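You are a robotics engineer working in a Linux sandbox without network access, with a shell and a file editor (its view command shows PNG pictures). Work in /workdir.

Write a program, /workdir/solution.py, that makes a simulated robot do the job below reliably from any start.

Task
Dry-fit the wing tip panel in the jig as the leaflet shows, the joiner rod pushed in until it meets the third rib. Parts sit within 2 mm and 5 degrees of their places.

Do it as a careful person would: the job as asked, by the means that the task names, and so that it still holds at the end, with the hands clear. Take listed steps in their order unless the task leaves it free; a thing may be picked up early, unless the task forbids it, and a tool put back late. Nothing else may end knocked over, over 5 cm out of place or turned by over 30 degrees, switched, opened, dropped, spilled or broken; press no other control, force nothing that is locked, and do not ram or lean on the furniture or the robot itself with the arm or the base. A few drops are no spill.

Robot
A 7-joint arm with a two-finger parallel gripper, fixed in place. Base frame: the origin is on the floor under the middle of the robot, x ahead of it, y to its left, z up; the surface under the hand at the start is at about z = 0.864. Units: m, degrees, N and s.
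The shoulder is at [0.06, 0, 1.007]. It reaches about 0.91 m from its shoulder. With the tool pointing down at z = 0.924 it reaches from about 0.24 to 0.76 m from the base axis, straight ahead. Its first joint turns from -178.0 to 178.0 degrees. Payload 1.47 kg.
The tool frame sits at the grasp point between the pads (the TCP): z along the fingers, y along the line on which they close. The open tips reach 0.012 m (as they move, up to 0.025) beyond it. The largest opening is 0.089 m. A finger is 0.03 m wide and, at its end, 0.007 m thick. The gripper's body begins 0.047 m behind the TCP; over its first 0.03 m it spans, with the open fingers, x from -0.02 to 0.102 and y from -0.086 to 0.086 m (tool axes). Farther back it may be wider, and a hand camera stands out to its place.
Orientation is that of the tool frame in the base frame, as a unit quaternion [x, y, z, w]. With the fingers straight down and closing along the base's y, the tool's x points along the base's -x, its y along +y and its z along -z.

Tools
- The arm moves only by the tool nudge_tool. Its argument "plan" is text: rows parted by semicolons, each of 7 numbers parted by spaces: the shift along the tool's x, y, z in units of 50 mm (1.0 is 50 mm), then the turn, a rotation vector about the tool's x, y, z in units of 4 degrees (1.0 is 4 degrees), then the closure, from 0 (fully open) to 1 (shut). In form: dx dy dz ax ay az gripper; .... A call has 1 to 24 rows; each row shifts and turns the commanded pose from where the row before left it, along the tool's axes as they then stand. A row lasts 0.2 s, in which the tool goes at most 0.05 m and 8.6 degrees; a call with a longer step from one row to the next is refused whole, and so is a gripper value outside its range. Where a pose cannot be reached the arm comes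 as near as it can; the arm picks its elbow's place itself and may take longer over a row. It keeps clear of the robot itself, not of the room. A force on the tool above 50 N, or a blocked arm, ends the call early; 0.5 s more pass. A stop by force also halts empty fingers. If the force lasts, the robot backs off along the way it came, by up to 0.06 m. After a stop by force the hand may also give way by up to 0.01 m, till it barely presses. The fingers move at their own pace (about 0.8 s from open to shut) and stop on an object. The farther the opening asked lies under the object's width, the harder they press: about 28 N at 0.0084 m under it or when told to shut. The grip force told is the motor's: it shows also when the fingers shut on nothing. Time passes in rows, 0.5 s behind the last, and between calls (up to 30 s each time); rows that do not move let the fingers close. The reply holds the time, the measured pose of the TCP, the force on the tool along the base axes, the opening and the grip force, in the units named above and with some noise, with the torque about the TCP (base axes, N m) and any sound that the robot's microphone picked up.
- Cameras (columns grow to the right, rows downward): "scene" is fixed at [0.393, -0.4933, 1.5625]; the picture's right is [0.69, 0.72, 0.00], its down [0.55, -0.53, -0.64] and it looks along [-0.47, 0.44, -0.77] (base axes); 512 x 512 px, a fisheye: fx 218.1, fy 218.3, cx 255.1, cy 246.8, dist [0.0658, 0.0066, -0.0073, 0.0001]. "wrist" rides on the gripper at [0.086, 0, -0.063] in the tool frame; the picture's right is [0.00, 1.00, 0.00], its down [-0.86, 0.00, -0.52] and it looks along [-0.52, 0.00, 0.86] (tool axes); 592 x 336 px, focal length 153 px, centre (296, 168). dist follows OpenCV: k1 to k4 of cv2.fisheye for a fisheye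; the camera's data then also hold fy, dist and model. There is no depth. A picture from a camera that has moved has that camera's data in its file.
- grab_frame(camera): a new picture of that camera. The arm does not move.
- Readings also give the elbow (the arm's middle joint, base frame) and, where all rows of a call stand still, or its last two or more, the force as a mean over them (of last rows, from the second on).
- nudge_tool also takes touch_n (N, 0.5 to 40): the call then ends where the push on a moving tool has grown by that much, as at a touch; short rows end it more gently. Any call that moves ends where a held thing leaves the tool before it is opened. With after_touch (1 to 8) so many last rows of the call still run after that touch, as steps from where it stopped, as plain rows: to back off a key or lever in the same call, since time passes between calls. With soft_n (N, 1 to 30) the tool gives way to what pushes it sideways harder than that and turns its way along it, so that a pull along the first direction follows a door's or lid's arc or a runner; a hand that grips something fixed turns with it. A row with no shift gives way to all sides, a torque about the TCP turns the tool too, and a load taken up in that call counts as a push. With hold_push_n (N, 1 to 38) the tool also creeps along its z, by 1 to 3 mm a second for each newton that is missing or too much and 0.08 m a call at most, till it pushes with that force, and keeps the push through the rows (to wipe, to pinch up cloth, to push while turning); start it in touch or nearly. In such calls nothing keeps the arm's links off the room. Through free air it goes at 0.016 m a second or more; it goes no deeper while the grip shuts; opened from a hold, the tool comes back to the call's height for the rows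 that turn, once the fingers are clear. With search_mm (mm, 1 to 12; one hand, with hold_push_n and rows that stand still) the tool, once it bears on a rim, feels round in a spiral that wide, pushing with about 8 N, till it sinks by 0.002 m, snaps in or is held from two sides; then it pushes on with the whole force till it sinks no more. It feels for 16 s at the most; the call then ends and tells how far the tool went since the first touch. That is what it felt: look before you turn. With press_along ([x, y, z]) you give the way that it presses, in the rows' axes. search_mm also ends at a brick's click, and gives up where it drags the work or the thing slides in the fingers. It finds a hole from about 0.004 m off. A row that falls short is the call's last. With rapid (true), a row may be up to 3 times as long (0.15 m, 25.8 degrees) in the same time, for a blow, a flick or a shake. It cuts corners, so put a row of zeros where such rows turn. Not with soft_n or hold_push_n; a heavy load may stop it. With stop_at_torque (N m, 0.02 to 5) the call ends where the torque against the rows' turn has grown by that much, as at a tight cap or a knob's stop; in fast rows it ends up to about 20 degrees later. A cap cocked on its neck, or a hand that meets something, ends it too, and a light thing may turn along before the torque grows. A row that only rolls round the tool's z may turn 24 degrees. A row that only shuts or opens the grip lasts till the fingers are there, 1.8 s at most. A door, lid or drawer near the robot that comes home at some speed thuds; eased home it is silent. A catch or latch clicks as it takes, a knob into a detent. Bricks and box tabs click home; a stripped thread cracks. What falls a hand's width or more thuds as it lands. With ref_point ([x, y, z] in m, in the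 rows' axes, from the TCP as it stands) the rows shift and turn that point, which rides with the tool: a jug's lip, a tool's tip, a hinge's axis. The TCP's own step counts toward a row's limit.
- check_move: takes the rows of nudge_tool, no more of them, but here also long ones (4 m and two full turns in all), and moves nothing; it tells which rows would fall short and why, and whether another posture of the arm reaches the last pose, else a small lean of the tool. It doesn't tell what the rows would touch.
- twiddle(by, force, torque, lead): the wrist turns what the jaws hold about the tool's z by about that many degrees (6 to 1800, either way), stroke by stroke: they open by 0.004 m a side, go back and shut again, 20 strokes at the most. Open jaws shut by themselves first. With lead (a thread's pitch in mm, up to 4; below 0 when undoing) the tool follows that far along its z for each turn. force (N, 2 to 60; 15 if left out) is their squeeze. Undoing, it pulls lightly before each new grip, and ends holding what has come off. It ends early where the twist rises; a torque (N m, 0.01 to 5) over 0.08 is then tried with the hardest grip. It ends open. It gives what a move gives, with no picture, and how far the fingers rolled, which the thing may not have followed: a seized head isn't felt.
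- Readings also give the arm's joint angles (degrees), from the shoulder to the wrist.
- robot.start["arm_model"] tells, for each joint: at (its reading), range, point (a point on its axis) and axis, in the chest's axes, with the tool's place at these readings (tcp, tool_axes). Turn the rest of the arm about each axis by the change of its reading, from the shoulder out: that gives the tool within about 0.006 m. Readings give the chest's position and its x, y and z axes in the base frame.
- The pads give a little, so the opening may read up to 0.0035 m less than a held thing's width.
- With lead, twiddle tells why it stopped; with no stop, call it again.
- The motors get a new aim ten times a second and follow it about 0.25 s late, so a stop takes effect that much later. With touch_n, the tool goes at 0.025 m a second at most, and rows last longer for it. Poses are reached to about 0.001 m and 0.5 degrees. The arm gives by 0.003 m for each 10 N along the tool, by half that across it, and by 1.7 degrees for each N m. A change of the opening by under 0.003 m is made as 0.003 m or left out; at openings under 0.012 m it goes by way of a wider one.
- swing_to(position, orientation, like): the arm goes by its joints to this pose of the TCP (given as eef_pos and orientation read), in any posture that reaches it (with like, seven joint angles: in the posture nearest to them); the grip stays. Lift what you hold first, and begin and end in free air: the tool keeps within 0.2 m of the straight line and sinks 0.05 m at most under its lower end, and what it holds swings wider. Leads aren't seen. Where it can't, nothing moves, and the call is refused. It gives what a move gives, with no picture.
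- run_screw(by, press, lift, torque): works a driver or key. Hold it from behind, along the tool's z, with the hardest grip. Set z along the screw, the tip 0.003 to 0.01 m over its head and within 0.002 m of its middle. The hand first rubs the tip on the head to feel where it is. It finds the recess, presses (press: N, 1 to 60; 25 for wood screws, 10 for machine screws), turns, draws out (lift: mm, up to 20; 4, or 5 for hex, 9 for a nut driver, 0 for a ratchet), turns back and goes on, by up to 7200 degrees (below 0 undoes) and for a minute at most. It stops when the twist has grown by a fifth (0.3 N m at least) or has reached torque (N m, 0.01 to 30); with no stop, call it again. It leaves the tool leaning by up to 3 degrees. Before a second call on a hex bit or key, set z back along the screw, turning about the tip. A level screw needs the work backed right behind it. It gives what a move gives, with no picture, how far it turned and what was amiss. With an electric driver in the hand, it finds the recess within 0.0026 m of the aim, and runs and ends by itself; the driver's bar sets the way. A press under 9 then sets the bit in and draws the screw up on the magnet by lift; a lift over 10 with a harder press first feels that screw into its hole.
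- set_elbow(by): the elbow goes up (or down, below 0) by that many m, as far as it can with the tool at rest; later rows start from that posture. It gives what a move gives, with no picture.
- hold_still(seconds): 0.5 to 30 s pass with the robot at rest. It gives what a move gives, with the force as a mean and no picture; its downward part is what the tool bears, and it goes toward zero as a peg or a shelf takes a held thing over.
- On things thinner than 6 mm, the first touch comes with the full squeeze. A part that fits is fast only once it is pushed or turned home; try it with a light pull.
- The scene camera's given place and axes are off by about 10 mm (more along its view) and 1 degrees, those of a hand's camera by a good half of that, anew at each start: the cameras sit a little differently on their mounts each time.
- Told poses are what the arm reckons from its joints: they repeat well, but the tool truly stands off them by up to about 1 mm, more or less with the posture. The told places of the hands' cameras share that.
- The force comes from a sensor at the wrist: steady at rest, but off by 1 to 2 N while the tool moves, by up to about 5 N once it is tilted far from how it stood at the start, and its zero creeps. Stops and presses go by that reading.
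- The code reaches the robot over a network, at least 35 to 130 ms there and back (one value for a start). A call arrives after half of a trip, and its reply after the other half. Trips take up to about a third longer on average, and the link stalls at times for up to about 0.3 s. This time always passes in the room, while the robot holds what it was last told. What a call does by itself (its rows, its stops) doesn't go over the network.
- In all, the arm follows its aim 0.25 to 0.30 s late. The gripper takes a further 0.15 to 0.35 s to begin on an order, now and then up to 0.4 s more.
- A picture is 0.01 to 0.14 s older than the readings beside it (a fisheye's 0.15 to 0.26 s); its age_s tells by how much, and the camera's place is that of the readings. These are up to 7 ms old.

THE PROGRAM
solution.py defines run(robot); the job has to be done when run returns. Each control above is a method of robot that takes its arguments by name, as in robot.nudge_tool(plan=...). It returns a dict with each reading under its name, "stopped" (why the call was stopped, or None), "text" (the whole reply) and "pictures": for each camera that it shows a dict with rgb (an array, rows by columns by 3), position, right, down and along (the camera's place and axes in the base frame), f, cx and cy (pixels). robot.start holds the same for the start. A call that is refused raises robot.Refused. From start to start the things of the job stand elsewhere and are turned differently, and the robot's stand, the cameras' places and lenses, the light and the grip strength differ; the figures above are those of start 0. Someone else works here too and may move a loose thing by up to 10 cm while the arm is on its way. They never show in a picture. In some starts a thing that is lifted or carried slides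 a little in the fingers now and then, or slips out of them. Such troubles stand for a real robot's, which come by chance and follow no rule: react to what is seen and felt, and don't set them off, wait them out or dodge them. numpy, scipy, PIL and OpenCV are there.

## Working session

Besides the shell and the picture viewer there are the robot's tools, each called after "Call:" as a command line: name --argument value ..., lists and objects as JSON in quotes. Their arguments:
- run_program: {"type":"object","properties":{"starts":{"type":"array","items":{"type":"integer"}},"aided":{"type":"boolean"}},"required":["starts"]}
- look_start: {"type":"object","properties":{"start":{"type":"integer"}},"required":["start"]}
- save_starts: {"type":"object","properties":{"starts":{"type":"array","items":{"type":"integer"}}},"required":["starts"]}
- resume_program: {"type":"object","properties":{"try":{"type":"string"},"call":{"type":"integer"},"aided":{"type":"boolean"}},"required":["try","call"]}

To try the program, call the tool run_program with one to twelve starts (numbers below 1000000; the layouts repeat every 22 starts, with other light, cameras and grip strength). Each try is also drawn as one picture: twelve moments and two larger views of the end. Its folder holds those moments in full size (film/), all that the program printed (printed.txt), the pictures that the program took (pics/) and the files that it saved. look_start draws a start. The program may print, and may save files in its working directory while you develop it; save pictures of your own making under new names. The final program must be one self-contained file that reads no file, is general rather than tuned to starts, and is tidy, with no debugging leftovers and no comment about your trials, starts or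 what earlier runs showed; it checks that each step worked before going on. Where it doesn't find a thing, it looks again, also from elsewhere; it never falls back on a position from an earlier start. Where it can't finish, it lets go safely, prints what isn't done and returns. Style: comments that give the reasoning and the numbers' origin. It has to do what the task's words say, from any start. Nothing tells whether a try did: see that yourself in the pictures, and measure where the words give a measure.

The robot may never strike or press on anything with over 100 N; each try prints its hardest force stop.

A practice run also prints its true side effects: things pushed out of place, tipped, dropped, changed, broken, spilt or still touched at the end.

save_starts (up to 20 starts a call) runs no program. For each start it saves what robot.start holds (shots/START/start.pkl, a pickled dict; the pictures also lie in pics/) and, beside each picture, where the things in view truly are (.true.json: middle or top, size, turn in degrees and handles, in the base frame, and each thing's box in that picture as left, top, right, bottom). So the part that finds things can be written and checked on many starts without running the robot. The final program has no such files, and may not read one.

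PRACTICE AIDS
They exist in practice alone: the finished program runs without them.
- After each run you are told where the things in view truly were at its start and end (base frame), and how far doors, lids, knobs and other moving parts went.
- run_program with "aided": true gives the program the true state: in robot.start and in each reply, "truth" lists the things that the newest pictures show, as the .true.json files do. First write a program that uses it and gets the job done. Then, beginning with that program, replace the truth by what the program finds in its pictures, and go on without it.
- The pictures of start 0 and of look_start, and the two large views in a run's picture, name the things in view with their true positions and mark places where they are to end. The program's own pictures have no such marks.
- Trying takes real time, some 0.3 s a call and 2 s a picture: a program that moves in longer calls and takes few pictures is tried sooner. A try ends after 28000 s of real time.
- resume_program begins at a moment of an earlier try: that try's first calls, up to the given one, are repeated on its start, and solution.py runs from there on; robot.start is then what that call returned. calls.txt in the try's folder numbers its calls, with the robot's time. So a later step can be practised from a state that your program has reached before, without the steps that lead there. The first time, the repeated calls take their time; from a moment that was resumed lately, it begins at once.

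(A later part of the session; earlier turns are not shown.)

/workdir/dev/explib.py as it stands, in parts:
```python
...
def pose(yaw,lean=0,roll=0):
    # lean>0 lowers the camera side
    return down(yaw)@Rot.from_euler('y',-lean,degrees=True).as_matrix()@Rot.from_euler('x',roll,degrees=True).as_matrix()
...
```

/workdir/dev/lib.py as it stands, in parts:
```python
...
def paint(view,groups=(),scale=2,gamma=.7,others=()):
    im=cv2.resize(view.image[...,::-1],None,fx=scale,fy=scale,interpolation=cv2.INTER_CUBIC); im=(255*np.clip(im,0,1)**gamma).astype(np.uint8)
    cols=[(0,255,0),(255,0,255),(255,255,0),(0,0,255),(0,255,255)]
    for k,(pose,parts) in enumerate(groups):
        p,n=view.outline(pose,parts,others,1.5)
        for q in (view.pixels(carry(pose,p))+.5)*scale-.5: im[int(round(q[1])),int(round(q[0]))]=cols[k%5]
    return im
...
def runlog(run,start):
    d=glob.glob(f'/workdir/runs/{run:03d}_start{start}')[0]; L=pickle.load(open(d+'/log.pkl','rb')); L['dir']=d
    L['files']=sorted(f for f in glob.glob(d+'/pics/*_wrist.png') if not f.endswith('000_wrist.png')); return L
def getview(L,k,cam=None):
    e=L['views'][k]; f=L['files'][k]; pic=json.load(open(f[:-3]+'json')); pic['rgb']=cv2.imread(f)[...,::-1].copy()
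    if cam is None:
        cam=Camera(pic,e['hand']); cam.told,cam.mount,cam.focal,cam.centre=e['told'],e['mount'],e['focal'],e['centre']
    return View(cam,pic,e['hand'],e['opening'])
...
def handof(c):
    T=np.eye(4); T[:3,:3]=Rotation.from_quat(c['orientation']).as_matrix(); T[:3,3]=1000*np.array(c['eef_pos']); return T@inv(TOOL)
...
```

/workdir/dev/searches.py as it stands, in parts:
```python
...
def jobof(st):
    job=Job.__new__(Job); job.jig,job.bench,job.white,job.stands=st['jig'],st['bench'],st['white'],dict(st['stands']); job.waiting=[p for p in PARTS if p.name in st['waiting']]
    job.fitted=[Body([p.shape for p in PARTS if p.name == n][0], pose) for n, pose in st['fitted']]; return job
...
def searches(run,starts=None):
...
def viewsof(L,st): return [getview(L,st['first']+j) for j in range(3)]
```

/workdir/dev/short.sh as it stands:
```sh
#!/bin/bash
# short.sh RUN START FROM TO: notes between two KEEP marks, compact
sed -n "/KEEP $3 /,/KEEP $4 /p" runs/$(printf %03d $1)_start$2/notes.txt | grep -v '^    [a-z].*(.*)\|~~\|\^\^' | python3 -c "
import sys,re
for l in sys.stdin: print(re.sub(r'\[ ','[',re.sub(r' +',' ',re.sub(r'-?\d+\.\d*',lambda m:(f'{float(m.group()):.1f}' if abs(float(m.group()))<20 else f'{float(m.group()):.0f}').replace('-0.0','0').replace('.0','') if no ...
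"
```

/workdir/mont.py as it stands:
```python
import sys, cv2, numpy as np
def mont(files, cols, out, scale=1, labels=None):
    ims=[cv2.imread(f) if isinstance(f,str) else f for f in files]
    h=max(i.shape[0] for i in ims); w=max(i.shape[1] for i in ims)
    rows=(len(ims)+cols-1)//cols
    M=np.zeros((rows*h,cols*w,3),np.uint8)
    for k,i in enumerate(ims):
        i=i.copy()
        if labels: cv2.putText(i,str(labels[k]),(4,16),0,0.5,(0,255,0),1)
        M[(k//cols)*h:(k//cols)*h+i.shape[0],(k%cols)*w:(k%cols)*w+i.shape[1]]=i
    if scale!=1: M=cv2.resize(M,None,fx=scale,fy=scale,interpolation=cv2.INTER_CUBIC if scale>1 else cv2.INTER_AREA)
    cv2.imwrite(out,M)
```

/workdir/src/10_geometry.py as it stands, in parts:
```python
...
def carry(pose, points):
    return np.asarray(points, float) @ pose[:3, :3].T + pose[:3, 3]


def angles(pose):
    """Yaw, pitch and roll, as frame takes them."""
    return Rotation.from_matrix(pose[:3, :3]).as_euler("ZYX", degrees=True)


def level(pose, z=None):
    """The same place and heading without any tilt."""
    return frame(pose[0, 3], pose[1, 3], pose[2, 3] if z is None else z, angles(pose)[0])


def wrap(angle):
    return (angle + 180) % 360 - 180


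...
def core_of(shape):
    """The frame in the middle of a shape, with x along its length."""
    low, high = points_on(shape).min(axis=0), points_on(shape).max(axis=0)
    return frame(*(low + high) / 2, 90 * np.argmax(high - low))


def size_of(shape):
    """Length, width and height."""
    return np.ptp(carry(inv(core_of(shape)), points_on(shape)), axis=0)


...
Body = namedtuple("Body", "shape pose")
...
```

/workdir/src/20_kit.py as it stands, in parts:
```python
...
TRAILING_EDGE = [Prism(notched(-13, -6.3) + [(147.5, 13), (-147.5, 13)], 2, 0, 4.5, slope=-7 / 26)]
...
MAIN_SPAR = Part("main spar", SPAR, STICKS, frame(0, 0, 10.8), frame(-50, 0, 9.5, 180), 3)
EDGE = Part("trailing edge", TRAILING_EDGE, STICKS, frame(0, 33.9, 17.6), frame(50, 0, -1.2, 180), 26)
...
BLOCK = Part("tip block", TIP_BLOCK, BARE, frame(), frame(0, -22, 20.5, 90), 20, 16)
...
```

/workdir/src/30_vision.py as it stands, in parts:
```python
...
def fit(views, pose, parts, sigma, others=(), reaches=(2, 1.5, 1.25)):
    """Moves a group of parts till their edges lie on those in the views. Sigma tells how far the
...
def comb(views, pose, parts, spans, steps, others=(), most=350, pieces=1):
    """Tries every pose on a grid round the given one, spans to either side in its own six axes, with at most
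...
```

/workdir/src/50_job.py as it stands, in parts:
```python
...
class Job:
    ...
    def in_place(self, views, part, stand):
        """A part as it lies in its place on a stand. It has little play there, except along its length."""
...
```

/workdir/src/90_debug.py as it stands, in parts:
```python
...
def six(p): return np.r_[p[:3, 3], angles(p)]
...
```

```bash
cd /workdir; cat > /tmp/b.py <<'E'
exec(open('/workdir/dev/searches.py').read())
_p=print
import builtins
def print(*a): pass
for run in (33,34,35,36,37,39,40):
  for name,L,st,part,T in searches(run):
    if part is BLOCK or T is None: continue
    job=jobof(st); V=viewsof(L,st); stand=part.stand; core=core_of(part.shape); length=size_of(part.shape)[0]
    d=carry(inv(job.stands[stand.name]@part.stored@core),1000*np.array(T['centre']))
    if norm(d[1:])>14: continue
    out=[]
    for load in (job.load(stand),job.load(stand)+[Body(part.shape,part.stored)]):
        rough,_=comb(V,job.stands[stand.name],load,(8,8,0,0,0,4),1,most=120)
        seen=fit(V,rough,load,(2,2,.5,.1,.1,1)); p=job.in_place(V,part,seen.pose)
        ends=carry(inv(level(seen.pose,job.bench)@part.stored@core)@p.pose@core,np.outer((1,-1),(length/2,0,0)))
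        out.append(f"{seen.support:.2f} {six(inv(job.stands[stand.name])@seen.pose)[:4].round(1)} part {p.support:.2f} {np.abs(ends[:,1:]).max():.1f}")
    _p(name,part.name[:9],d.round(1),T['tilt'],' | '.join(out))
E
python3 /tmp/b.py
```

```text
33/38/0 main spar [-0.9 -0.7  6.9] 0 0.83 [ 0.3 -0.1 -0.3  0.1] part 0.27 1.8 | 0.69 [ 0.3 -0.1 -0.3  0.1] part 0.27 1.9
33/38/1 main spar [-0.5  0.1  0.7] 0 0.82 [0.2 0.1 0.3 0.1] part 0.86 0.3 | 0.84 [0.2 0.1 0.2 0.1] part 0.86 0.2
33/38/2 rib 2 of  [ 4.5 -7.9 -4.8] 90 0.80 [-0.1 -0.1  0.4 -0. ] part 0.13 2.2 | 0.73 [-0.1 -0.1  0.4 -0. ] part 0.13 2.2
33/38/3 rib 2 of  [ 1.4 -1.1  0.8] 0 0.82 [ 0.9 -0.1  1.1 -0. ] part 0.78 1.6 | 0.82 [ 0.8 -0.   1.2 -0. ] part 0.78 1.7
33/38/4 rib 5 of  [-1.6 11.3 -4.2] 90 0.75 [ 0.5 -0.2  0.6  0.2] part 0.22 1.1 | 0.67 [ 0.5 -0.3  0.6  0.2] part 0.22 1.0
33/40/0 main spar [ 2.6 -0.5  6.4] 0 0.81 [ 0.1 -0.2 -0.4 -0.1] part 0.27 0.8 | 0.66 [ 0.1 -0.2 -0.4 -0.1] part 0.27 0.8
33/40/1 main spar [-0.5  0.5  0.5] 0 0.83 [-0.3  0.6  0.7  0.3] part 0.85 0.9 | 0.83 [-0.3  0.7  0.7  0.3] part 0.85 0.9
33/40/3 rib 2 of  [-2.2 -9.1 -4.4] 90 0.76 [ 0.1 -0.1 -0.1 -0.1] part 0.25 1.8 | 0.71 [ 0.1 -0.1 -0.1 -0.1] part 0.25 1.8
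33/41/0 main spar [ 0.6 -0.3  3.1] 7 0.90 [ 0.1  0.2 -0.3 -0.1] part 0.45 1.5 | 0.77 [ 0.1  0.2 -0.3 -0.1] part 0.44 1.5
33/41/1 main spar [-0.9 -0.4 -0.4] 0 0.89 [-0.3  0.2  0.3 -0. ] part 0.92 0.7 | 0.89 [-0.3  0.2  0.2 -0. ] part 0.92 0.7
33/41/2 rib 2 of  [-0.2 -8.3 -5.2] 90 0.84 [-0.4 -0.3  0.8  0.1] part 0.24 1.5 | 0.78 [-0.4 -0.3  0.8  0.1] part 0.25 1.5
33/41/3 rib 2 of  [ 1.5  0.7 -0.3] 0 0.80 [ 0.2  0.4  0.9 -0.4] part 0.76 2.1 | 0.78 [ 0.1  0.4  1.1 -0.4] part 0.76 2.2
33/41/4 rib 5 of  [ 2.4  0.6 -0.3] 0 0.73 [ 1.  -0.   0.5 -0. ] part 0.64 1.3 | 0.72 [ 1.  -0.   0.7 -0. ] part 0.64 1.3
33/41/5 rib 1 of  [-1.5  1.6 -0.3] 0 0.89 [-0.3 -0.   0.4  0. ] part 0.87 0.3 | 0.89 [-0.4 -0.   0.5  0. ] part 0.87 0.3
33/42/0 main spar [-3.5 -5.9  3.6] 3 0.82 [ 0.1  0.4 -0.3  0.1] part 0.19 1.8 | 0.66 [ 0.1  0.4 -0.3  0.1] part 0.19 1.7
33/42/1 main spar [0.2 0.3 0.5] 0 0.87 [ 0.3  1.   0.5 -0. ] part 0.89 0.3 | 0.88 [ 0.4  1.   0.5 -0. ] part 0.89 0.3
33/42/2 rib 2 of  [ -1.7 -11.   -4.5] 90 0.74 [-0.3 -0.1  0.1 -0.2] part 0.16 0.7 | 0.67 [-0.3 -0.1  0.1 -0.2] part 0.16 0.7
33/42/3 rib 2 of  [-1.4 -8.2 -4.4] 90 0.67 [-0.2 -0.2  0.5 -0. ] part 0.16 0.7 | 0.62 [-0.2 -0.2  0.5 -0. ] part 0.16 0.8
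33/42/4 rib 2 of  [1.1 0.3 0.6] 0 0.66 [ 0.3  0.3 -0.2  0. ] part 0.69 0.5 | 0.67 [ 0.3  0.3 -0.1  0. ] part 0.69 0.5
33/42/5 rib 5 of  [-0.   6.   7.6] 0 0.71 [ 0.3  0.  -0.1 -0. ] part 0.18 0.9 | 0.63 [ 0.3  0.  -0.1 -0. ] part 0.18 0.9
33/42/6 rib 5 of  [-0.1  6.3  7.6] 0 0.73 [-0.3 -0.2 -0.2  0. ] part 0.17 1.1 | 0.64 [-0.3 -0.2 -0.2  0. ] part 0.17 1.1
33/42/7 rib 5 of  [0.2 6.  7.6] 0 0.77 [-0.1  0.3 -0.  -0. ] part 0.18 0.3 | 0.68 [-0.1  0.3 -0.  -0. ] part 0.19 0.3
33/42/8 rib 5 of  [-0.1  6.   7.6] 0 0.77 [ 0.   0.   0.  -0.1] part 0.29 2.3 | 0.72 [ 0.   0.   0.  -0.1] part 0.29 2.3
33/42/9 rib 5 of  [-0.1  6.   7.6] 0 0.75 [ 0.2 -0.2  0.1  0.1] part 0.17 0.4 | 0.67 [ 0.2 -0.2  0.1  0.1] part 0.17 0.5
33/42/10 rib 5 of  [0.3 0.1 0.6] 0 0.75 [-0.1  0.2  0.3 -0.1] part 0.59 0.7 | 0.73 [-0.1  0.2  0.3 -0.1] part 0.59 0.7
33/42/11 rib 1 of  [-3.6 -5.5  7.6] 0 0.74 [ 0.1  0.   0.1 -0.1] part 0.18 1.8 | 0.64 [ 0.1  0.   0.1 -0.1] part 0.18 1.7
33/42/12 rib 1 of  [-0.8  0.3  0.6] 0 0.77 [0.1 0.2 0.  0. ] part 0.80 0.5 | 0.80 [ 0.1  0.2 -0.1  0. ] part 0.80 0.4
33/46/0 main spar [ 1.7 -7.  -1.7] 90 0.82 [ 0.1 -0.5 -0.5 -0.2] part 0.14 3.6 | 0.64 [ 0.1 -0.5 -0.5 -0.2] part 0.16 3.7
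33/46/1 main spar [14.3 -5.7 -1.1] 90 0.83 [ 0.1  0.3  0.4 -0. ] part 0.17 3.2 | 0.64 [0.1 0.3 0.4 0. ] part 0.18 3.3
33/47/0 main spar [ 1.   7.3 -1.1] 90 0.86 [ 0.3  0.2 -0.1 -0.2] part 0.31 1.1 | 0.68 [ 0.3  0.2 -0.2 -0.1] part 0.31 1.1
33/47/1 main spar [ 9.4  0.3 -0.9] 90 0.84 [ 3.3 -3.3  0.1  0. ] part 0.24 3.0 | 0.69 [ 3.3 -3.3  0.2 -0. ] part 0.24 2.9
33/47/2 main spar [20.2  4.  -0.9] 90 0.79 [-0.   0.1 -0.1 -0.1] part 0.33 2.3 | 0.64 [-0.   0.1 -0.2 -0.1] part 0.33 2.2
33/47/3 main spar [18.9 -0.4 -0.9] 90 0.84 [ 0.1 -0.2  0.1  0.2] part 0.15 3.1 | 0.66 [ 0.1 -0.2  0.1  0.2] part 0.15 3.1
34/38/0 main spar [ 0.1 -3.9  4. ] 3 0.80 [ 0.2 -0.1 -0.2 -0.2] part 0.30 2.9 | 0.67 [ 0.2 -0.1 -0.2 -0.2] part 0.30 3.0
34/38/1 main spar [-0.2  0.5  0.7] 0 0.85 [-0.5  0.3  0.2 -0.1] part 0.87 0.3 | 0.86 [-0.5  0.3  0.2 -0.1] part 0.87 0.3
34/38/3 rib 2 of  [-1.5 -3.1 -4.2] 90 0.82 [0.3 0.  0.2 0. ] part 0.08 1.7 | 0.75 [0.3 0.  0.2 0. ] part 0.08 1.7
34/40/0 main spar [-4.8 -6.9  6.6] 0 0.80 [-0.2 -0.2  0.  -0.1] part 0.22 1.8 | 0.64 [-0.2 -0.2 -0.  -0.1] part 0.22 1.9
34/40/1 main spar [0.8 0.9 0.3] 0 0.82 [-0.   0.3  0.7 -0.1] part 0.86 1.0 | 0.84 [ 0.   0.3  0.6 -0.1] part 0.86 1.0
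34/40/2 main spar [0.7 0.4 0.3] 0 0.83 [ 0.1 -0.   0.8 -0. ] part 0.85 1.0 | 0.85 [ 0.1 -0.   0.8 -0. ] part 0.85 1.0
34/40/3 rib 2 of  [-1.5 11.2 -4.6] 90 0.70 [ 0.3 -0.   0.8  0.1] part 0.21 1.7 | 0.65 [ 0.3 -0.   0.8  0.1] part 0.21 1.7
34/40/4 rib 2 of  [-28.9  11.9  -4.6] 90 0.67 [-0.8 -0.2  0.4  0.1] part 0.27 2.2 | 0.61 [-0.8 -0.2  0.4  0.1] part 0.26 2.2
34/40/5 rib 2 of  [-56.8  -2.7  -5.6] 90 0.74 [ 0.5 -0.4  0.4  0. ] part 0.16 1.7 | 0.67 [ 0.5 -0.4  0.4  0. ] part 0.17 1.5
34/40/6 rib 2 of  [-56.    3.9  -5.6] 90 0.69 [-0.7  0.1  0.2  0. ] part 0.13 0.5 | 0.61 [-0.7  0.1  0.2  0. ] part 0.12 0.5
34/40/7 rib 2 of  [-60.4  -1.9  -5.6] 95 0.65 [ 0.7 -0.1 -0.  -0.1] part 0.12 0.7 | 0.59 [ 0.7 -0.1 -0.  -0.1] part 0.12 0.8
34/40/8 rib 2 of  [-73.3  -7.4  -8.6] 94 0.72 [-0.4 -0.2  0.  -0. ] part 0.14 1.7 | 0.64 [-0.4 -0.2  0.  -0. ] part 0.13 1.7
34/40/9 rib 2 of  [0.5 0.3 0.4] 0 0.72 [-0.2  0.2  0.4  0. ] part 0.68 0.6 | 0.72 [-0.2  0.2  0.5  0. ] part 0.68 0.6
34/40/10 rib 5 of  [2.1 4.6 7.4] 0 0.69 [-0.1  0.   0.3  0. ] part 0.30 3.1 | 0.63 [-0.1  0.   0.3  0. ] part 0.31 3.0
34/40/11 rib 5 of  [2.1 4.5 7.4] 0 0.68 [-0.1  0.   0.2  0. ] part 0.32 3.3 | 0.62 [-0.1  0.   0.2  0. ] part 0.32 3.3
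34/40/12 rib 5 of  [2.1 4.5 7.4] 0 0.58 [-0.1  0.   0.5  0. ] part 0.34 1.4 | 0.54 [-0.1  0.   0.4  0. ] part 0.34 1.3
34/40/13 rib 5 of  [2.2 4.5 7.4] 0 0.56 [ 0.1  0.2  0.6 -0. ] part 0.28 2.1 | 0.53 [ 0.1  0.2  0.7 -0. ] part 0.27 2.1
34/40/14 rib 5 of  [2.2 4.5 7.4] 0 0.57 [ 0.2  0.   1.1 -0.1] part 0.34 2.0 | 0.53 [ 0.2  0.   1.  -0.1] part 0.35 1.9
34/40/15 rib 5 of  [2.2 4.5 7.4] 0 0.70 [ 0.   0.   0.3 -0. ] part 0.29 2.3 | 0.64 [ 0.   0.   0.2 -0. ] part 0.29 2.4
34/40/16 rib 5 of  [2.2 4.5 7.4] 0 0.55 [0.7 0.1 0.7 0. ] part 0.36 2.2 | 0.52 [0.6 0.1 0.7 0. ] part 0.37 2.2
34/40/17 rib 5 of  [-0.9  0.1  0.4] 0 0.70 [-0.   0.1  0.3 -0. ] part 0.59 0.3 | 0.69 [-0.   0.1  0.3 -0. ] part 0.58 0.3
34/40/18 rib 5 of  [-1.   0.1  0.4] 0 0.68 [ 0.1  0.1  0.1 -0. ] part 0.55 0.2 | 0.67 [ 0.1  0.   0.  -0. ] part 0.55 0.2
34/40/19 rib 5 of  [-1.   0.2  0.4] 0 0.70 [-0.2  0.1  0.4  0. ] part 0.58 0.6 | 0.69 [-0.2  0.1  0.4  0. ] part 0.58 0.6
34/40/20 rib 5 of  [-1.   0.1  0.4] 0 0.71 [ 0.2 -0.   0.1  0.1] part 0.78 0.7 | 0.72 [ 0.1 -0.   0.   0.1] part 0.78 0.6
34/40/23 rib 1 of  [ 0.5 -0.2  0.4] 0 0.78 [ 0.1 -0.3 -0.1 -0. ] part 0.81 0.5 | 0.78 [ 0.2 -0.3 -0.3 -0. ] part 0.82 0.5
34/46/0 main spar [-2.   1.   6.2] 0 0.83 [ 0.2 -0.2 -0.5 -0.1] part 0.27 1.0 | 0.69 [ 0.2 -0.2 -0.5 -0.1] part 0.27 0.9
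34/46/1 main spar [ 0.1 -0.8 -0.3] 0 0.82 [ 0.   0.5  0.8 -0.1] part 0.91 0.8 | 0.79 [-0.1  0.2  0.7  0. ] part 0.90 0.6
34/46/2 rib 2 of  [ 4.1 -9.2 -4.9] 90 0.83 [ 0.3 -0.2  0.6 -0.1] part 0.17 1.7 | 0.76 [ 0.3 -0.2  0.6 -0.1] part 0.17 1.6
34/46/3 rib 2 of  [ 1.4  0.1 -0.2] 0 0.85 [0.1 0.1 0.1 0. ] part 0.83 0.2 | 0.85 [0.1 0.1 0.1 0. ] part 0.83 0.2
34/46/4 rib 5 of  [-4.3  1.  -0.2] 0 0.83 [-0.9  0.1 -0.   0. ] part 0.74 0.2 | 0.82 [-1.   0.1 -0.1  0. ] part 0.75 0.2
34/47/0 main spar [-0.7  0.6  7. ] 0 0.89 [ 0.2 -0.2 -0.1 -0.1] part 0.42 3.0 | 0.75 [ 0.2 -0.2 -0.  -0.1] part 0.42 3.0
34/47/1 main spar [-0.2  0.1  0.3] 0 0.82 [-0.1  0.7  0.9 -0.1] part 0.92 0.5 | 0.82 [-0.1  0.6  0.8 -0.1] part 0.92 0.4
34/47/3 rib 2 of  [ 3.8  1.9 -4.6] 90 0.68 [-0.1  0.1  0.9 -0.1] part 0.14 1.5 | 0.61 [-0.1  0.1  0.9 -0.1] part 0.14 1.5
34/47/4 rib 2 of  [1.  0.4 0.4] 0 0.86 [ 0.8 -0.2 -0.4 -0.1] part 0.88 0.9 | 0.82 [ 0.7 -0.2 -0.4 -0.1] part 0.88 0.8
34/47/5 rib 5 of  [-2.3  6.7  7.4] 0 0.82 [-0.5  0.1 -0.  -0. ] part 0.32 1.7 | 0.74 [-0.5  0.1 -0.  -0. ] part 0.32 1.7
34/47/6 rib 5 of  [0.8 0.  0.4] 0 0.85 [ 0.2  0.1 -0.   0. ] part 0.80 0.5 | 0.85 [ 0.1  0.1 -0.1  0. ] part 0.80 0.4
34/47/8 rib 1 of  [1.1 0.4 0.4] 0 0.82 [ 0.6 -0.4 -0.6 -0.2] part 0.87 1.1 | 0.79 [ 0.1 -0.2 -0.1 -0. ] part 0.87 0.7
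34/48/0 main spar [-4.3  5.8 -1.5] 90 0.89 [ 0.5  0.1 -0.4  0. ] part 0.27 1.5 | 0.72 [ 0.5  0.1 -0.5  0. ] part 0.27 1.6
34/48/1 main spar [10.2  4.3 -0.8] 90 0.87 [ 6.7 -2.8  0.  -0. ] part 0.27 2.2 | 0.70 [ 6.7 -2.8  0.  -0. ] part 0.28 2.2
34/48/2 main spar [28.  -3.1 -0.8] 90 0.88 [ 4.3 -2.1 -0.1 -0.1] part 0.18 2.8 | 0.73 [ 4.3 -2.1 -0.  -0.1] part 0.18 2.6
34/48/3 main spar [-0.4  0.7  0.2] 0 0.84 [0.1 1.3 0.7 0.1] part 0.94 1.0 | 0.83 [0.1 1.2 0.8 0.1] part 0.94 0.8
34/48/4 rib 2 of  [-1.4  0.7  0.6] 0 0.88 [-0.1 -0.   0.8  0.1] part 0.90 0.6 | 0.89 [-0.1 -0.   0.8  0.1] part 0.90 0.6
34/48/5 rib 5 of  [ 2.6  6.7 -4.7] 90 0.81 [-0.3 -0.6  0.1 -0.1] part 0.14 3.0 | 0.72 [-0.3 -0.6  0.1 -0.1] part 0.14 3.0
34/48/6 rib 5 of  [2.2 0.2 0.3] 0 0.87 [-0.3  0.1  0.   0.1] part 0.83 0.3 | 0.86 [-0.3  0.2 -0.   0. ] part 0.83 0.3
34/48/7 rib 1 of  [-0.6  9.7 -4.7] 90 0.81 [ 0.1 -0.1 -0.4 -0. ] part 0.26 0.7 | 0.74 [ 0.1 -0.1 -0.4 -0. ] part 0.27 0.6
34/48/8 rib 1 of  [ 1.7 -0.4  0.3] 0 0.87 [ 0.5 -0.1 -0.1  0.1] part 0.91 0.7 | 0.86 [ 0.5 -0.1 -0.   0. ] part 0.91 0.6
34/49/0 main spar [ 2.4 -8.  -0.7] 90 0.84 [ 0.1  0.  -0.   0.1] part 0.24 2.5 | 0.66 [ 0.   0.  -0.   0.1] part 0.25 2.5
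34/49/1 main spar [30.9 -7.1 -0.2] 90 0.82 [ 0.6  0.4  0.4 -0. ] part 0.16 2.0 | 0.62 [ 0.6  0.3  0.4 -0. ] part 0.17 2.1
34/49/2 main spar [-0.1  0.4  0.8] 0 0.82 [0.2 0.8 1.2 0. ] part 0.90 0.7 | 0.82 [0.2 0.6 0.9 0.1] part 0.90 0.7
34/49/3 rib 2 of  [  0.8 -10.9  -4.5] 90 0.84 [0.  0.2 0.1 0. ] part 0.17 1.0 | 0.76 [0.  0.2 0.1 0. ] part 0.16 1.0
34/49/4 rib 2 of  [ 0.9 -5.5 -4.1] 90 0.84 [-0.3  0.1  0.5 -0. ] part 0.10 1.4 | 0.76 [-0.3  0.1  0.5 -0. ] part 0.11 1.4
34/49/5 rib 2 of  [2.4 0.2 0.9] 0 0.88 [ 0.1 -0.   0.4  0. ] part 0.87 0.4 | 0.88 [ 0.1 -0.   0.4 -0. ] part 0.87 0.4
34/49/6 rib 5 of  [-1.6 -2.1  5.9] 5 0.86 [0.2 0.1 0.6 0. ] part 0.24 2.1 | 0.78 [0.2 0.1 0.6 0. ] part 0.25 2.1
34/49/7 rib 5 of  [ 0.1 -0.6  0.9] 0 0.86 [0.1 0.2 0.7 0. ] part 0.80 1.1 | 0.85 [0.1 0.3 0.8 0. ] part 0.80 1.1
34/49/8 rib 1 of  [ -4.6 -10.4  -4.1] 90 0.83 [ 0.3 -0.   0.7  0.1] part 0.31 4.2 | 0.73 [ 0.3 -0.   0.6  0.1] part 0.31 4.2
34/49/9 rib 1 of  [ 0.2 -0.   0.9] 0 0.85 [-0.3  0.   0.6  0. ] part 0.92 0.3 | 0.87 [-0.2  0.   0.5  0. ] part 0.91 0.3
35/56/0 trailing  [ 0.6  2.5 -0.5] 0 0.75 [ 0.2 -0.   0.1  0.1] part 0.26 6.1 | 0.60 [ 2.8  2.1 -0.2  4.9] part 0.98 0.4
35/56/1 trailing  [ 0.5  1.1 -0.2] 0 0.80 [ 0.2  0.2  0.2 -0. ] part 0.98 0.6 | 0.89 [0.2 0.2 0.3 0.2] part 0.98 0.3
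35/56/7 rib 4 of  [-0.2  0.6 -0.3] 0 0.86 [-0.2 -0.1 -0.2  0.1] part 0.90 0.9 | 0.87 [-0.6 -0.1 -0.2  0.1] part 0.90 0.4
36/59/0 main spar [-1.4 -7.8 -1.2] 90 0.83 [ 0.3 -0.3 -0.2 -0. ] part 0.17 2.4 | 0.66 [ 0.3 -0.3 -0.1 -0. ] part 0.17 2.6
36/59/1 main spar [25.2 -5.  -0.6] 90 0.83 [ 0.5  0.1  0.3 -0. ] part 0.18 3.7 | 0.67 [ 0.5  0.2  0.3 -0. ] part 0.18 3.7
36/59/2 main spar [0.1 0.1 0.4] 0 0.89 [-0.   0.7  0.   0.1] part 0.93 0.6 | 0.90 [0.  0.7 0.1 0.1] part 0.92 0.5
37/64/1 main spar [ 0.7  0.5 -0. ] 0 0.84 [-0.1  1.1  0.2  0. ] part 0.87 0.5 | 0.85 [-0.1  1.1  0.2  0. ] part 0.87 0.4
37/71/2 leading e [-0.3 13.7  0.6] 38 0.89 [-0.   0.  -0.4  0. ] part 0.22 0.7 | 0.72 [-0.   0.  -0.3  0. ] part 0.22 0.7
37/71/3 leading e [-0.3 13.7  1.5] 38 0.91 [ 0.2 -0.3  0.5 -0. ] part 0.19 1.2 | 0.72 [ 0.1 -0.3  0.5  0. ] part 0.18 1.5
37/71/4 leading e [ 0.1 -1.  -0.5] 38 0.77 [ 0.4 -1.   1.2  1.1] part 0.68 2.4 | 0.70 [ 0.4 -1.   1.2  1. ] part 0.67 2.3
37/73/2 leading e [-0.6  0.5 -0.4] 38 0.85 [ 0.2  1.   0.2 -0. ] part 0.79 0.6 | 0.84 [ 0.2  1.   0.1 -0. ] part 0.78 0.5
39/77/0 joiner ro [0.8 0.  0.8] 13 0.61 [-0.  -0.7 -0.3 -0.3] part 0.77 0.9 | 0.69 [-0.  -0.  -0.4 -0.1] part 0.77 0.3
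39/85/0 rib 6 of  [1.9 0.1 0.7] 0 0.85 [-0.3  0.1 -0.2  0. ] part 0.89 0.8 | 0.86 [-0.1  0.1 -0.3  0. ] part 0.89 0.8
40/86/0 rib 1 of  [-0.4 -5.   7.5] 0 0.79 [-0.1 -0.2  0.1  0. ] part 0.22 2.5 | 0.69 [-0.1 -0.2  0.1  0. ] part 0.23 1.4
40/86/1 rib 1 of  [0.7 0.2 0.6] 0 0.81 [ 0.2 -0.1  0.   0. ] part 0.86 0.2 | 0.84 [ 0.2 -0.1  0.  -0. ] part 0.86 0.2
40/86/3 joiner ro [-1.4 -0.4  1. ] 13 0.70 [-0.2 -0.1  0.4 -0.5] part 0.90 0.9 | 0.77 [-0.3 -0.1 -0.1 -0.8] part 0.91 0.4
40/87/0 trailing  [-0.1  1.7 -0.2] 0 0.79 [-0.2  0.2 -0.4 -0.1] part 0.96 4.3 | 0.68 [ 0.2  0.4  0.2 -1.7] part 0.96 0.5
40/87/1 trailing  [0.8 0.8 0.6] 0 0.80 [-0.1  0.   0.3  0. ] part 0.96 1.0 | 0.89 [ 0.1  0.   0.4 -0.3] part 0.96 0.4
40/87/2 rib 1 of  [-1.1 -1.3  0. ] 0 0.91 [ 0.3 -0.4  0.2  0.1] part 0.95 1.2 | 0.92 [ 0.3 -0.4  0.2  0.1] part 0.95 1.2
40/87/5 rib 4 of  [-0.   0.5  0.5] 0 0.79 [-0.5  0.3  0.4  0.1] part 0.89 1.5 | 0.81 [-0.4  0.3  0.5  0. ] part 0.88 1.5
40/88/0 rib 6 of  [ 0.1 -3.4  7.2] 0 0.82 [ 0.   0.1 -0.1 -0. ] part 0.28 2.1 | 0.68 [ 0.5  0.1  0.  -0.1] part 0.31 2.8
40/88/1 rib 6 of  [0.3 0.7 0.4] 0 0.86 [ 0.4  0.  -0.1 -0.2] part 0.94 0.7 | 0.89 [ 0.1  0.1  0.1 -0.1] part 0.94 0.7
40/89/0 rib 1 of  [-0.9 13.1 -4. ] 90 0.76 [-0.3  0.3  0.5  0.1] part 0.14 1.4 | 0.67 [-0.3  0.3  0.6  0.1] part 0.14 1.3
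40/89/1 rib 1 of  [ 1.3 -0.9  1.2] 0 0.88 [ 0.5  0.   0.4 -0.1] part 0.91 0.6 | 0.90 [ 0.5  0.   0.4 -0. ] part 0.91 0.5
40/89/2 rib 3 of  [-1.9  3.5  6.2] 5 0.78 [ 0.4 -0.2  0.2  0.1] part 0.41 3.1 | 0.69 [ 0.4 -0.2  0.2  0.1] part 0.41 3.1
40/89/3 rib 3 of  [0.3 0.5 1.2] 0 0.88 [-0.7  0.2  0.2 -0.2] part 0.85 0.4 | 0.88 [-0.6  0.2  0.1 -0.2] part 0.85 0.3
40/89/4 top spar [ -0.7 -12.6   0.9] 56 0.82 [ 0.1 -0.5 -0.1 -0.1] part 0.16 2.4 | 0.54 [ 0.1 -0.5 -0.1 -0.1] part 0.16 2.4
40/89/5 top spar [0.2 0.7 0.7] 90 0.86 [-0.1 -0.2  0.6  0. ] part 0.87 0.6 | 0.89 [-0.1  0.   0.5  0.1] part 0.87 0.6
40/90/0 trailing  [6.2 1.1 0.1] 0 0.79 [ 0.2  0.2  0.2 -0. ] part 0.94 0.9 | 0.80 [5.7 0.5 0.5 0.1] part 0.94 0.9
40/90/1 trailing  [ 6.8  3.6 -0.7] 0 0.79 [ 0.5 -0.1 -0.5 -0.2] part 0.90 7.6 | 0.63 [ 6.3  3.4 -0.4 -1.8] part 0.91 0.8
40/90/2 trailing  [-0.8  0.7  0.5] 0 0.80 [-0.1 -0.1  0.4  0.2] part 0.98 0.4 | 0.90 [-0.2 -0.1  0.5  0.1] part 0.97 0.4
40/90/3 rib 6 of  [  3.8 -11.4  -4.8] 90 0.77 [-0.3  0.1 -0.4  0.1] part 0.24 1.1 | 0.63 [-0.2  0.1 -0.4  0.1] part 0.21 1.2
40/90/17 rib 6 of  [-0.8 -0.1  0.4] 0 0.86 [-0.1  0.1 -0.6  0. ] part 0.77 0.6 | 0.81 [ 0.5  0.1 -0.2  0.1] part 0.77 0.4
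40/91/0 main spar [-3.8 -0.4  6.8] 0 0.87 [ 0.4  0.1 -0.   0.1] part 0.31 1.9 | 0.71 [0.4 0.1 0.  0.1] part 0.31 1.9
40/91/1 main spar [0.7 0.3 0.1] 0 0.90 [-0.2  0.4  0.2  0.3] part 0.91 0.5 | 0.90 [-0.1  0.4  0.2  0.3] part 0.91 0.5
40/92/0 trailing  [5.1 0.4 0.6] 0 0.79 [ 0.2 -0.1 -0.3 -0. ] part 0.97 1.0 | 0.82 [ 4.7 -0.3 -0.4  0.3] part 0.97 0.5
40/92/1 rib 1 of  [-1.2  4.8  8.5] 0 0.87 [-0.6 -0.9  0.2 -0.3] part 0.48 0.6 | 0.79 [-0.6 -0.9  0.2 -0.3] part 0.48 0.6
40/92/2 rib 1 of  [ 0.5 -2.   1.2] 0 0.85 [ 1.2  0.4  0.3 -0. ] part 0.91 0.7 | 0.87 [ 1.2  0.4  0.3 -0.1] part 0.91 0.7
40/92/3 leading e [-3.4  2.1  1.6] 38 0.89 [ 0.2 -0.3  0.2 -0.4] part 0.61 3.8 | 0.81 [ 0.3 -0.3  0.2 -0.4] part 0.60 3.7
40/92/4 leading e [0.3 0.5 0.6] 38 0.84 [-0.   1.2  0.5 -0.1] part 0.80 0.7 | 0.82 [-0.   1.2  0.4 -0.1] part 0.79 0.6
40/93/0 main spar [-4.2  5.6  6.6] 0 0.85 [ 0.1 -0.2 -0.3  0. ] part 0.35 2.6 | 0.70 [ 0.1 -0.2 -0.3  0. ] part 0.34 2.6
40/93/1 main spar [-0.7 -0.3  0.2] 0 0.70 [-0.1  0.6  1.2 -0.5] part 0.89 2.8 | 0.72 [-0.3 -0.2  0.6  0.3] part 0.89 0.5
40/93/2 main spar [-1.2 -0.1  0.2] 0 0.70 [-0.9  1.5  1.3 -0.5] part 0.90 3.6 | 0.70 [-1.   0.5  0.4  0.4] part 0.91 0.3
40/93/3 main spar [-1.  -0.9  0.2] 0 0.71 [-0.3  1.2  1.1 -0.3] part 0.89 3.4 | 0.62 [-0.3  1.2  1.2 -0.3] part 0.89 3.4
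40/93/4 main spar [-0.6 -2.1  0.2] 0 0.69 [-0.  -0.6  1.  -0.1] part 0.88 2.6 | 0.69 [-0.1 -1.3  0.4  0.5] part 0.88 0.4
40/93/5 main spar [ 0.2 -0.9  4.2] 3 0.70 [-0.8 -0.1  1.2  0.2] part 0.89 3.5 | 0.59 [-0.8 -1.1  0.5  0.8] part 0.91 3.5
40/93/6 main spar [-0.5 -0.7  4.2] 3 0.70 [-0.5  0.5  1.2  0.5] part 0.86 3.7 | 0.60 [-0.6 -0.5  0.4  1.1] part 0.86 3.6
40/93/7 main spar [0.2 0.2 0.2] 0 0.71 [-0.2  1.8  1.4 -0.6] part 0.90 2.9 | 0.63 [-0.1  1.7  1.5 -0.7] part 0.90 3.0
```

```bash
cd /workdir; cat > /tmp/b.py <<'E'
exec(open('/workdir/dev/searches.py').read())
_p=print
def print(*a): pass
for run in (34,36,37,40):
  for name,L,st,part,T in searches(run):
    if part is not MAIN_SPAR or T is None: continue
    job=jobof(st); V=viewsof(L,st); stand=part.stand; core=core_of(part.shape); length=size_of(part.shape)[0]
    d=carry(inv(job.stands[stand.name]@part.stored@core),1000*np.array(T['centre']))
    if norm(d[1:])>5: continue
    out=[]
    for load in (job.load(stand),[b for b in job.load(stand) if b.shape is not TRAILING_EDGE]):
        rough,_=comb(V,job.stands[stand.name],load,(8,8,0,0,0,4),1,most=120)
        seen=fit(V,rough,load,(2,2,.5,.1,.1,1),[Body(TRAILING_EDGE,rough@EDGE.stored)] if len(load)==3 else []); p=job.in_place(V,part,seen.pose)
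        ends=carry(inv(level(seen.pose,job.bench)@part.stored@core)@p.pose@core,np.outer((1,-1),(length/2,0,0)))
        out.append(f"{seen.support:.2f} {six(inv(job.stands[stand.name])@seen.pose)[1:4].round(1)} part {p.support:.2f} {np.abs(ends[:,1:]).max():.1f}")
    _p(name,d[1:].round(1),T['tilt'],' | '.join(out))
E
python3 /tmp/b.py
```

```text
34/38/1 [0.5 0.7] 0 0.85 [ 0.3  0.2 -0.1] part 0.87 0.3 | 0.79 [ 0.3  0.2 -0.2] part 0.87 0.5
34/40/1 [0.9 0.3] 0 0.82 [ 0.3  0.7 -0.1] part 0.86 1.0 | 0.75 [ 0.2  0.5 -0.2] part 0.86 0.9
34/40/2 [0.4 0.3] 0 0.83 [-0.   0.8 -0. ] part 0.85 1.0 | 0.76 [-0.2  0.6 -0. ] part 0.85 1.0
34/46/1 [-0.8 -0.3] 0 0.82 [ 0.5  0.8 -0.1] part 0.91 0.8 | 0.79 [-0.1  0.2 -0.1] part 0.90 0.3
34/47/1 [0.1 0.3] 0 0.82 [ 0.7  0.9 -0.1] part 0.92 0.5 | 0.83 [-0.1  0.1 -0. ] part 0.92 0.4
34/48/1 [ 4.3 -0.8] 90 0.87 [-2.8  0.  -0. ] part 0.27 2.2 | 0.82 [-2.8 -0.1  0. ] part 0.28 2.2
34/48/2 [-3.1 -0.8] 90 0.88 [-2.1 -0.1 -0.1] part 0.18 2.8 | 0.82 [-2.  -0.1 -0.1] part 0.20 1.0
34/48/3 [0.7 0.2] 0 0.84 [1.3 0.7 0.1] part 0.94 1.0 | 0.87 [ 0.4 -0.2  0.1] part 0.94 0.5
34/49/2 [0.4 0.8] 0 0.82 [0.8 1.2 0. ] part 0.90 0.7 | 0.85 [ 0.1  0.3 -0. ] part 0.90 0.7
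36/59/1 [-5.  -0.6] 90 0.83 [ 0.1  0.3 -0. ] part 0.18 3.7 | 0.74 [ 0.   0.1 -0. ] part 0.18 3.1
36/59/2 [0.1 0.4] 0 0.89 [0.7 0.  0.1] part 0.93 0.6 | 0.84 [ 0.7 -0.1  0.1] part 0.93 0.6
37/64/1 [ 0.5 -0. ] 0 0.84 [1.1 0.2 0. ] part 0.87 0.5 | 0.77 [1.  0.  0.1] part 0.87 0.3
40/91/1 [0.3 0.1] 0 0.90 [0.4 0.2 0.3] part 0.91 0.5 | 0.86 [0.4 0.2 0.3] part 0.91 0.6
40/93/1 [-0.3  0.2] 0 0.70 [ 0.6  1.2 -0.5] part 0.89 2.8 | 0.77 [-0.4  0.4  0.4] part 0.89 0.6
40/93/2 [-0.1  0.2] 0 0.70 [ 1.5  1.3 -0.5] part 0.90 3.6 | 0.78 [0.3 0.3 0.3] part 0.91 0.4
40/93/3 [-0.9  0.2] 0 0.71 [ 1.2  1.1 -0.3] part 0.89 3.4 | 0.78 [0.2 0.2 0.5] part 0.89 0.9
40/93/4 [-2.1  0.2] 0 0.69 [-0.6  1.  -0.1] part 0.88 2.6 | 0.78 [-1.7  0.   0.6] part 0.88 0.4
40/93/5 [-0.9  4.2] 3 0.70 [-0.1  1.2  0.2] part 0.89 3.5 | 0.75 [-1.4  0.1  0.9] part 0.91 3.7
40/93/6 [-0.7  4.2] 3 0.70 [0.5 1.2 0.5] part 0.86 3.7 | 0.77 [-0.9  0.   1. ] part 0.82 3.3
40/93/7 [0.2 0.2] 0 0.71 [ 1.8  1.4 -0.6] part 0.90 2.9 | 0.80 [ 0.5  0.2 -0.2] part 0.90 0.3
```

```bash
cd /workdir; dev/short.sh 40 90 rib5 rib6 | grep -v "elbow\|sweep\| stand \| part " | cut -c1-110 | awk '/seek/{l=$0; next} {if(l)print l; l=""; print}' | head -90
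```

```text
KEEP rib5 t 540
 grip 3.2 [-0.3 0.2 0.1] [0.1 0 -0.1 0 0 0.1]
DROPPED the rib 6 of the holder slipped out of the fingers
 look over [360 -11.2 66 98 0 0 ] t 563 search 3
 seek [373 -8.8 1.2 100 0.2 89] 0.61
 pinned [0.6 0.4 0 -0.3 0 0 ] [-0.1 0.2 -0.2]
 grab [0 0.1 -2.3 0 0 0 ] 39 0
 grip 26 [0.2 0.5 -0.1] [0 0.3 0.5 0.2 0 0 ]
 prop [-70 -100 0 0 0 0] 2 False [-0.1 -0.2 -0.2 0 -0.1 0] [-1.1 0.2 1.1]
 pushed False [-0.1 -22 -8.2 90 0.1 -0.2] [-2.6 -3.6 3.1]
 grip 15.5 [-0.8 -0.3 0.1] [-0.6 -0.1 4.5 -0.2 -0.1 -0.1]
 look over [-70 -102 -2.8 180 0 0 ] t 668 search 4
 seek [-51 -206 10.4 -151 3.8 -11.6] 0.25
 look over [-51 -206 10.4 -151 0 0 ] t 675 search 5
 seek [-51 -206 10.4 -151 3.8 -11.6] 0.25
 look over [362 -13.4 5.4 99 0 0 ] t 711 search 6
 seek [-51 -206 10.4 -151 3.8 -11.6] 0.25
 look over [-70 -102 -2.8 0 0 0 ] t 748 search 7
 seek [-74 -100 -0.3 1.1 -5.2 -25] 0.26
 look over [-70 -192 -2.8 180 0 0 ] t 785 search 8
 seek [-70 -103 -6 180 -0.3 39] 0.39
 look over [-70 -103 -6 180 0 0 ] t 820 search 9
 seek [-70 -103 -6 180 -0.3 39] 0.39
 grab [0 0.1 4.1 0 0 0 ] 27 4
 grip 27 [-0.1 0.2 -0.8] [0.7 0.4 10.5 0 0 -0.1]
 look over [-70 -103 -6 180 0 0 ] t 894 search 10
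 seek [-81 -100 -1.3 -178 0.1 23] 0.26
 look over [362 -13.5 5.4 99 0 0 ] t 901 search 11
 seek [-81 -100 -1.3 -178 0.1 23] 0.26
 look over [-70 -103 -6 -0.2 0 0 ] t 936 search 12
 seek [-81 -100 -1.3 -178 0.1 23] 0.26
 look over [-70 -193 -6 180 0 0 ] t 974 search 13
 seek [-81 -100 -1.3 -178 0.1 23] 0.26
 look over [-70 -12.6 -6 180 0 0 ] t 1011 search 14
 seek [-81 -100 -1.3 -178 0.1 23] 0.26
 look over [-70 -103 -6 -90 0 0 ] t 1047 search 15
 seek [-81 -100 -1.3 -178 0.1 23] 0.26
 look over [-70 -103 -6 90 0 0 ] t 1084 search 16
 seek [-74 -7.2 22 89 0.9 0.2] 0.35
 grab [0 0 6.5 0 0 0 ] 15.1 0
 grip 3.2 [-0.4 1.1 -0.6] [0.3 -0.5 -2.4 0 -0.2 -0.2]
 down True 0.7 [-0.2 -0.4 0.7 -0.2 0.1 -0.2] [0.4 0.4 0 ]
 look over [362 -13.5 5.4 99 0 0 ] t 1171 search 17
 grip 2.9 [-0.4 0.1 -0.2] [-0.3 -0.3 0.1 0 0.1 -0.1]
 in hand [0.6 0.3 0.2 0.5 -0.1 0] 0.9 2.9 jig [0.1 0.2 -0.1 -0.1 0 0]
 slot [0.6 0.3 -0.3] 0.9 notch [0.1 0.1 -0.5] 0.96
 down True 7 [-0.1 -0.1 7 2.4 0.1 -0.1] [-1.1 -0.3 -0.4 ]
 down True 0.3 [-0.1 0.5 0.3 2.3 0.1 -0.1] [-1.3 -0.1 0.5 ]
 down True 0.8 [0 0.2 -0.6 0.8 0.1 -0.1] [-1.7 -0.1 1.3 ]
 press (125, 45, 11.7)
 down True -1.1 [-0.1 -0.7 -1.1 -0.1 -0.1 -0.2 ] [-0.5 -0.3 0.6 ]
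 press (125, -28, 27)
 down True -1.4 [-0.2 0.6 -1.4 0 -0.1 -0.2 ] [-0.4 -0.7 1 ]
 heights [-1.1 -1.4]
PRESS AGAIN
 press (75, 45, 11.7)
 down True -1.2 [-0.2 -0.1 -1.2 -0.1 -0.1 -0.2 ] [-0.2 0.2 0.6 ]
 press (75, -28, 27)
 down True -1.4 [-0.6 0 -1.4 -0.1 -0.1 -0.2 ] [-0.7 -0.1 0.8 ]
 press (25, 45, 11.7)
 down True -1.3 [0.2 -0.3 -1.3 -0.1 -0.1 -0.2 ] [-0.3 -0.5 0.4 ]
 press (25, -28, 27)
 down True -1.4 [-1 0.4 -1.4 -0.1 -0.1 -0.2 ] [-0.3 0.2 1 ]
 press (-25, 45, 11.7)
 down True -1.4 [-0.2 0.4 -1.4 -0.1 -0.1 -0.2 ] [-0.5 0.3 0.4 ]
 press (-25, -28, 27)
 down True -1.4 [-0.2 0.7 -1.4 -0.1 -0.1 -0.2 ] [-0.7 0.1 1.1 ]
 press (-75, 45, 11.7)
 down False -6.2 [-0.2 -0.1 -6.2 -0.1 -0.1 -0.2 ] [-0.6 0.2 0 ]
 press (-75, -28, 27)
 down False -5.5 [-0.3 0.2 -5.5 -0.1 -0.1 -0.2 ] [-0.6 0.1 0 ]
Traceback (most recent call last):
 File "solution.py", line 1729, in run
 File "solution.py", line 1585, in press_again
<run_path>.Trouble: the rib 5 of the holder has come out of its place
```

```bash
cd /workdir; cat > /tmp/t.py <<'E'
exec(open('/workdir/dev/lib.py').read())
L=runlog(40,90); J=L['jig']; last=None
for c in L['calls']:
    if not 600<c['t']<900: continue
    T=[(carry(inv(J),1000*np.array(t['centre'])),t) for t in c['truth'] or [] if 'outer rib' in t['name']]
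    T=[e for e in T if e[0][1]<-80]
    R=[carry(inv(J),1000*np.array(t['centre'])) for t in c['truth'] or [] if 'stick rest' in t['name']]
    if T:
        p,t=T[0]; now=np.r_[p,wrap(t['yaw']-angles(J)[0]+90),t['tilt']]
        if last is None or np.abs(now-last).max()>1 or c['stopped']: print(c['t'],now.round(1),six(inv(J)@handof(c)).round(1),c['grip_width'],R[:1],c['contact_force']); last=now
S=L['searches']; print(six(inv(J)@S[4]['stands']['stick rest']))
ims=[paint(getview(L,S[k]['first']+j),scale=1) for k,j in ((4,0),(4,1),(8,1),(10,0))]
cv2.imwrite('/workdir/v/a.png',np.vstack([np.hstack(ims[:2]),np.hstack(ims[2:])]))
E
python3 /tmp/t.py
```

```text
630.1 [ -70.2 -104.8   60.8 -180.    57. ] [ -69.8 -103.6   58.5  180.    -0.   -35. ] 0.0263 [array([  28.76, -172.68,   -7.2 ])] [-0.7, 0.1, 0.9]
633.8 [ -70.9 -104.1   14.8 -180.    57. ] [ -69.5 -103.4   12.7 -180.    -0.1  -35. ] 0.0263 [array([  28.76, -172.68,   -7.2 ])] [-0.9, 0.5, 1.1]
635.6 [ -70.9 -104.1   -0.2 -180.    57. ] [ -69.9 -102.8   -2.3 -180.    -0.1  -35. ] 0.0263 [array([  28.76, -172.68,   -7.2 ])] [-1.1, 0.2, 1.1]
637.2 [ -70.9 -105.5   -5.2 -180.    39. ] [ -69.9 -102.8   -2.2 -180.    -0.1  -35. ] 0.0324 [array([  28.76, -172.68,   -7.2 ])] [-0.9, 0.1, 1.1]
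652.0 [ -71.7 -103.4   -4.2 -180.    31. ] [ -70.1 -122.2   -8.2   90.1    0.1   -0.2] 0.0 [array([  28.76, -172.68,   -7.2 ])] [-2.6, -3.6, 3.1]
663.7 [ -71.7 -103.4   -4.2 -180.    31. ] [ -69.5 -101.9    5.2  179.8   -0.1   -0.1] 0.0155 [array([  28.76, -172.68,   -7.2 ])] [-0.8, -0.3, 0.1]
889.8 [ -71.7 -103.4   -4.2 -180.    31. ] [ -70.8 -103.1    8.6  179.8   -0.    -0.1] 0.0266 [array([  28.76, -172.68,   -7.2 ])] [-0.1, 0.2, -0.8]
[  28.99 -171.35  -16.3    -1.74    0.      0.  ]
```

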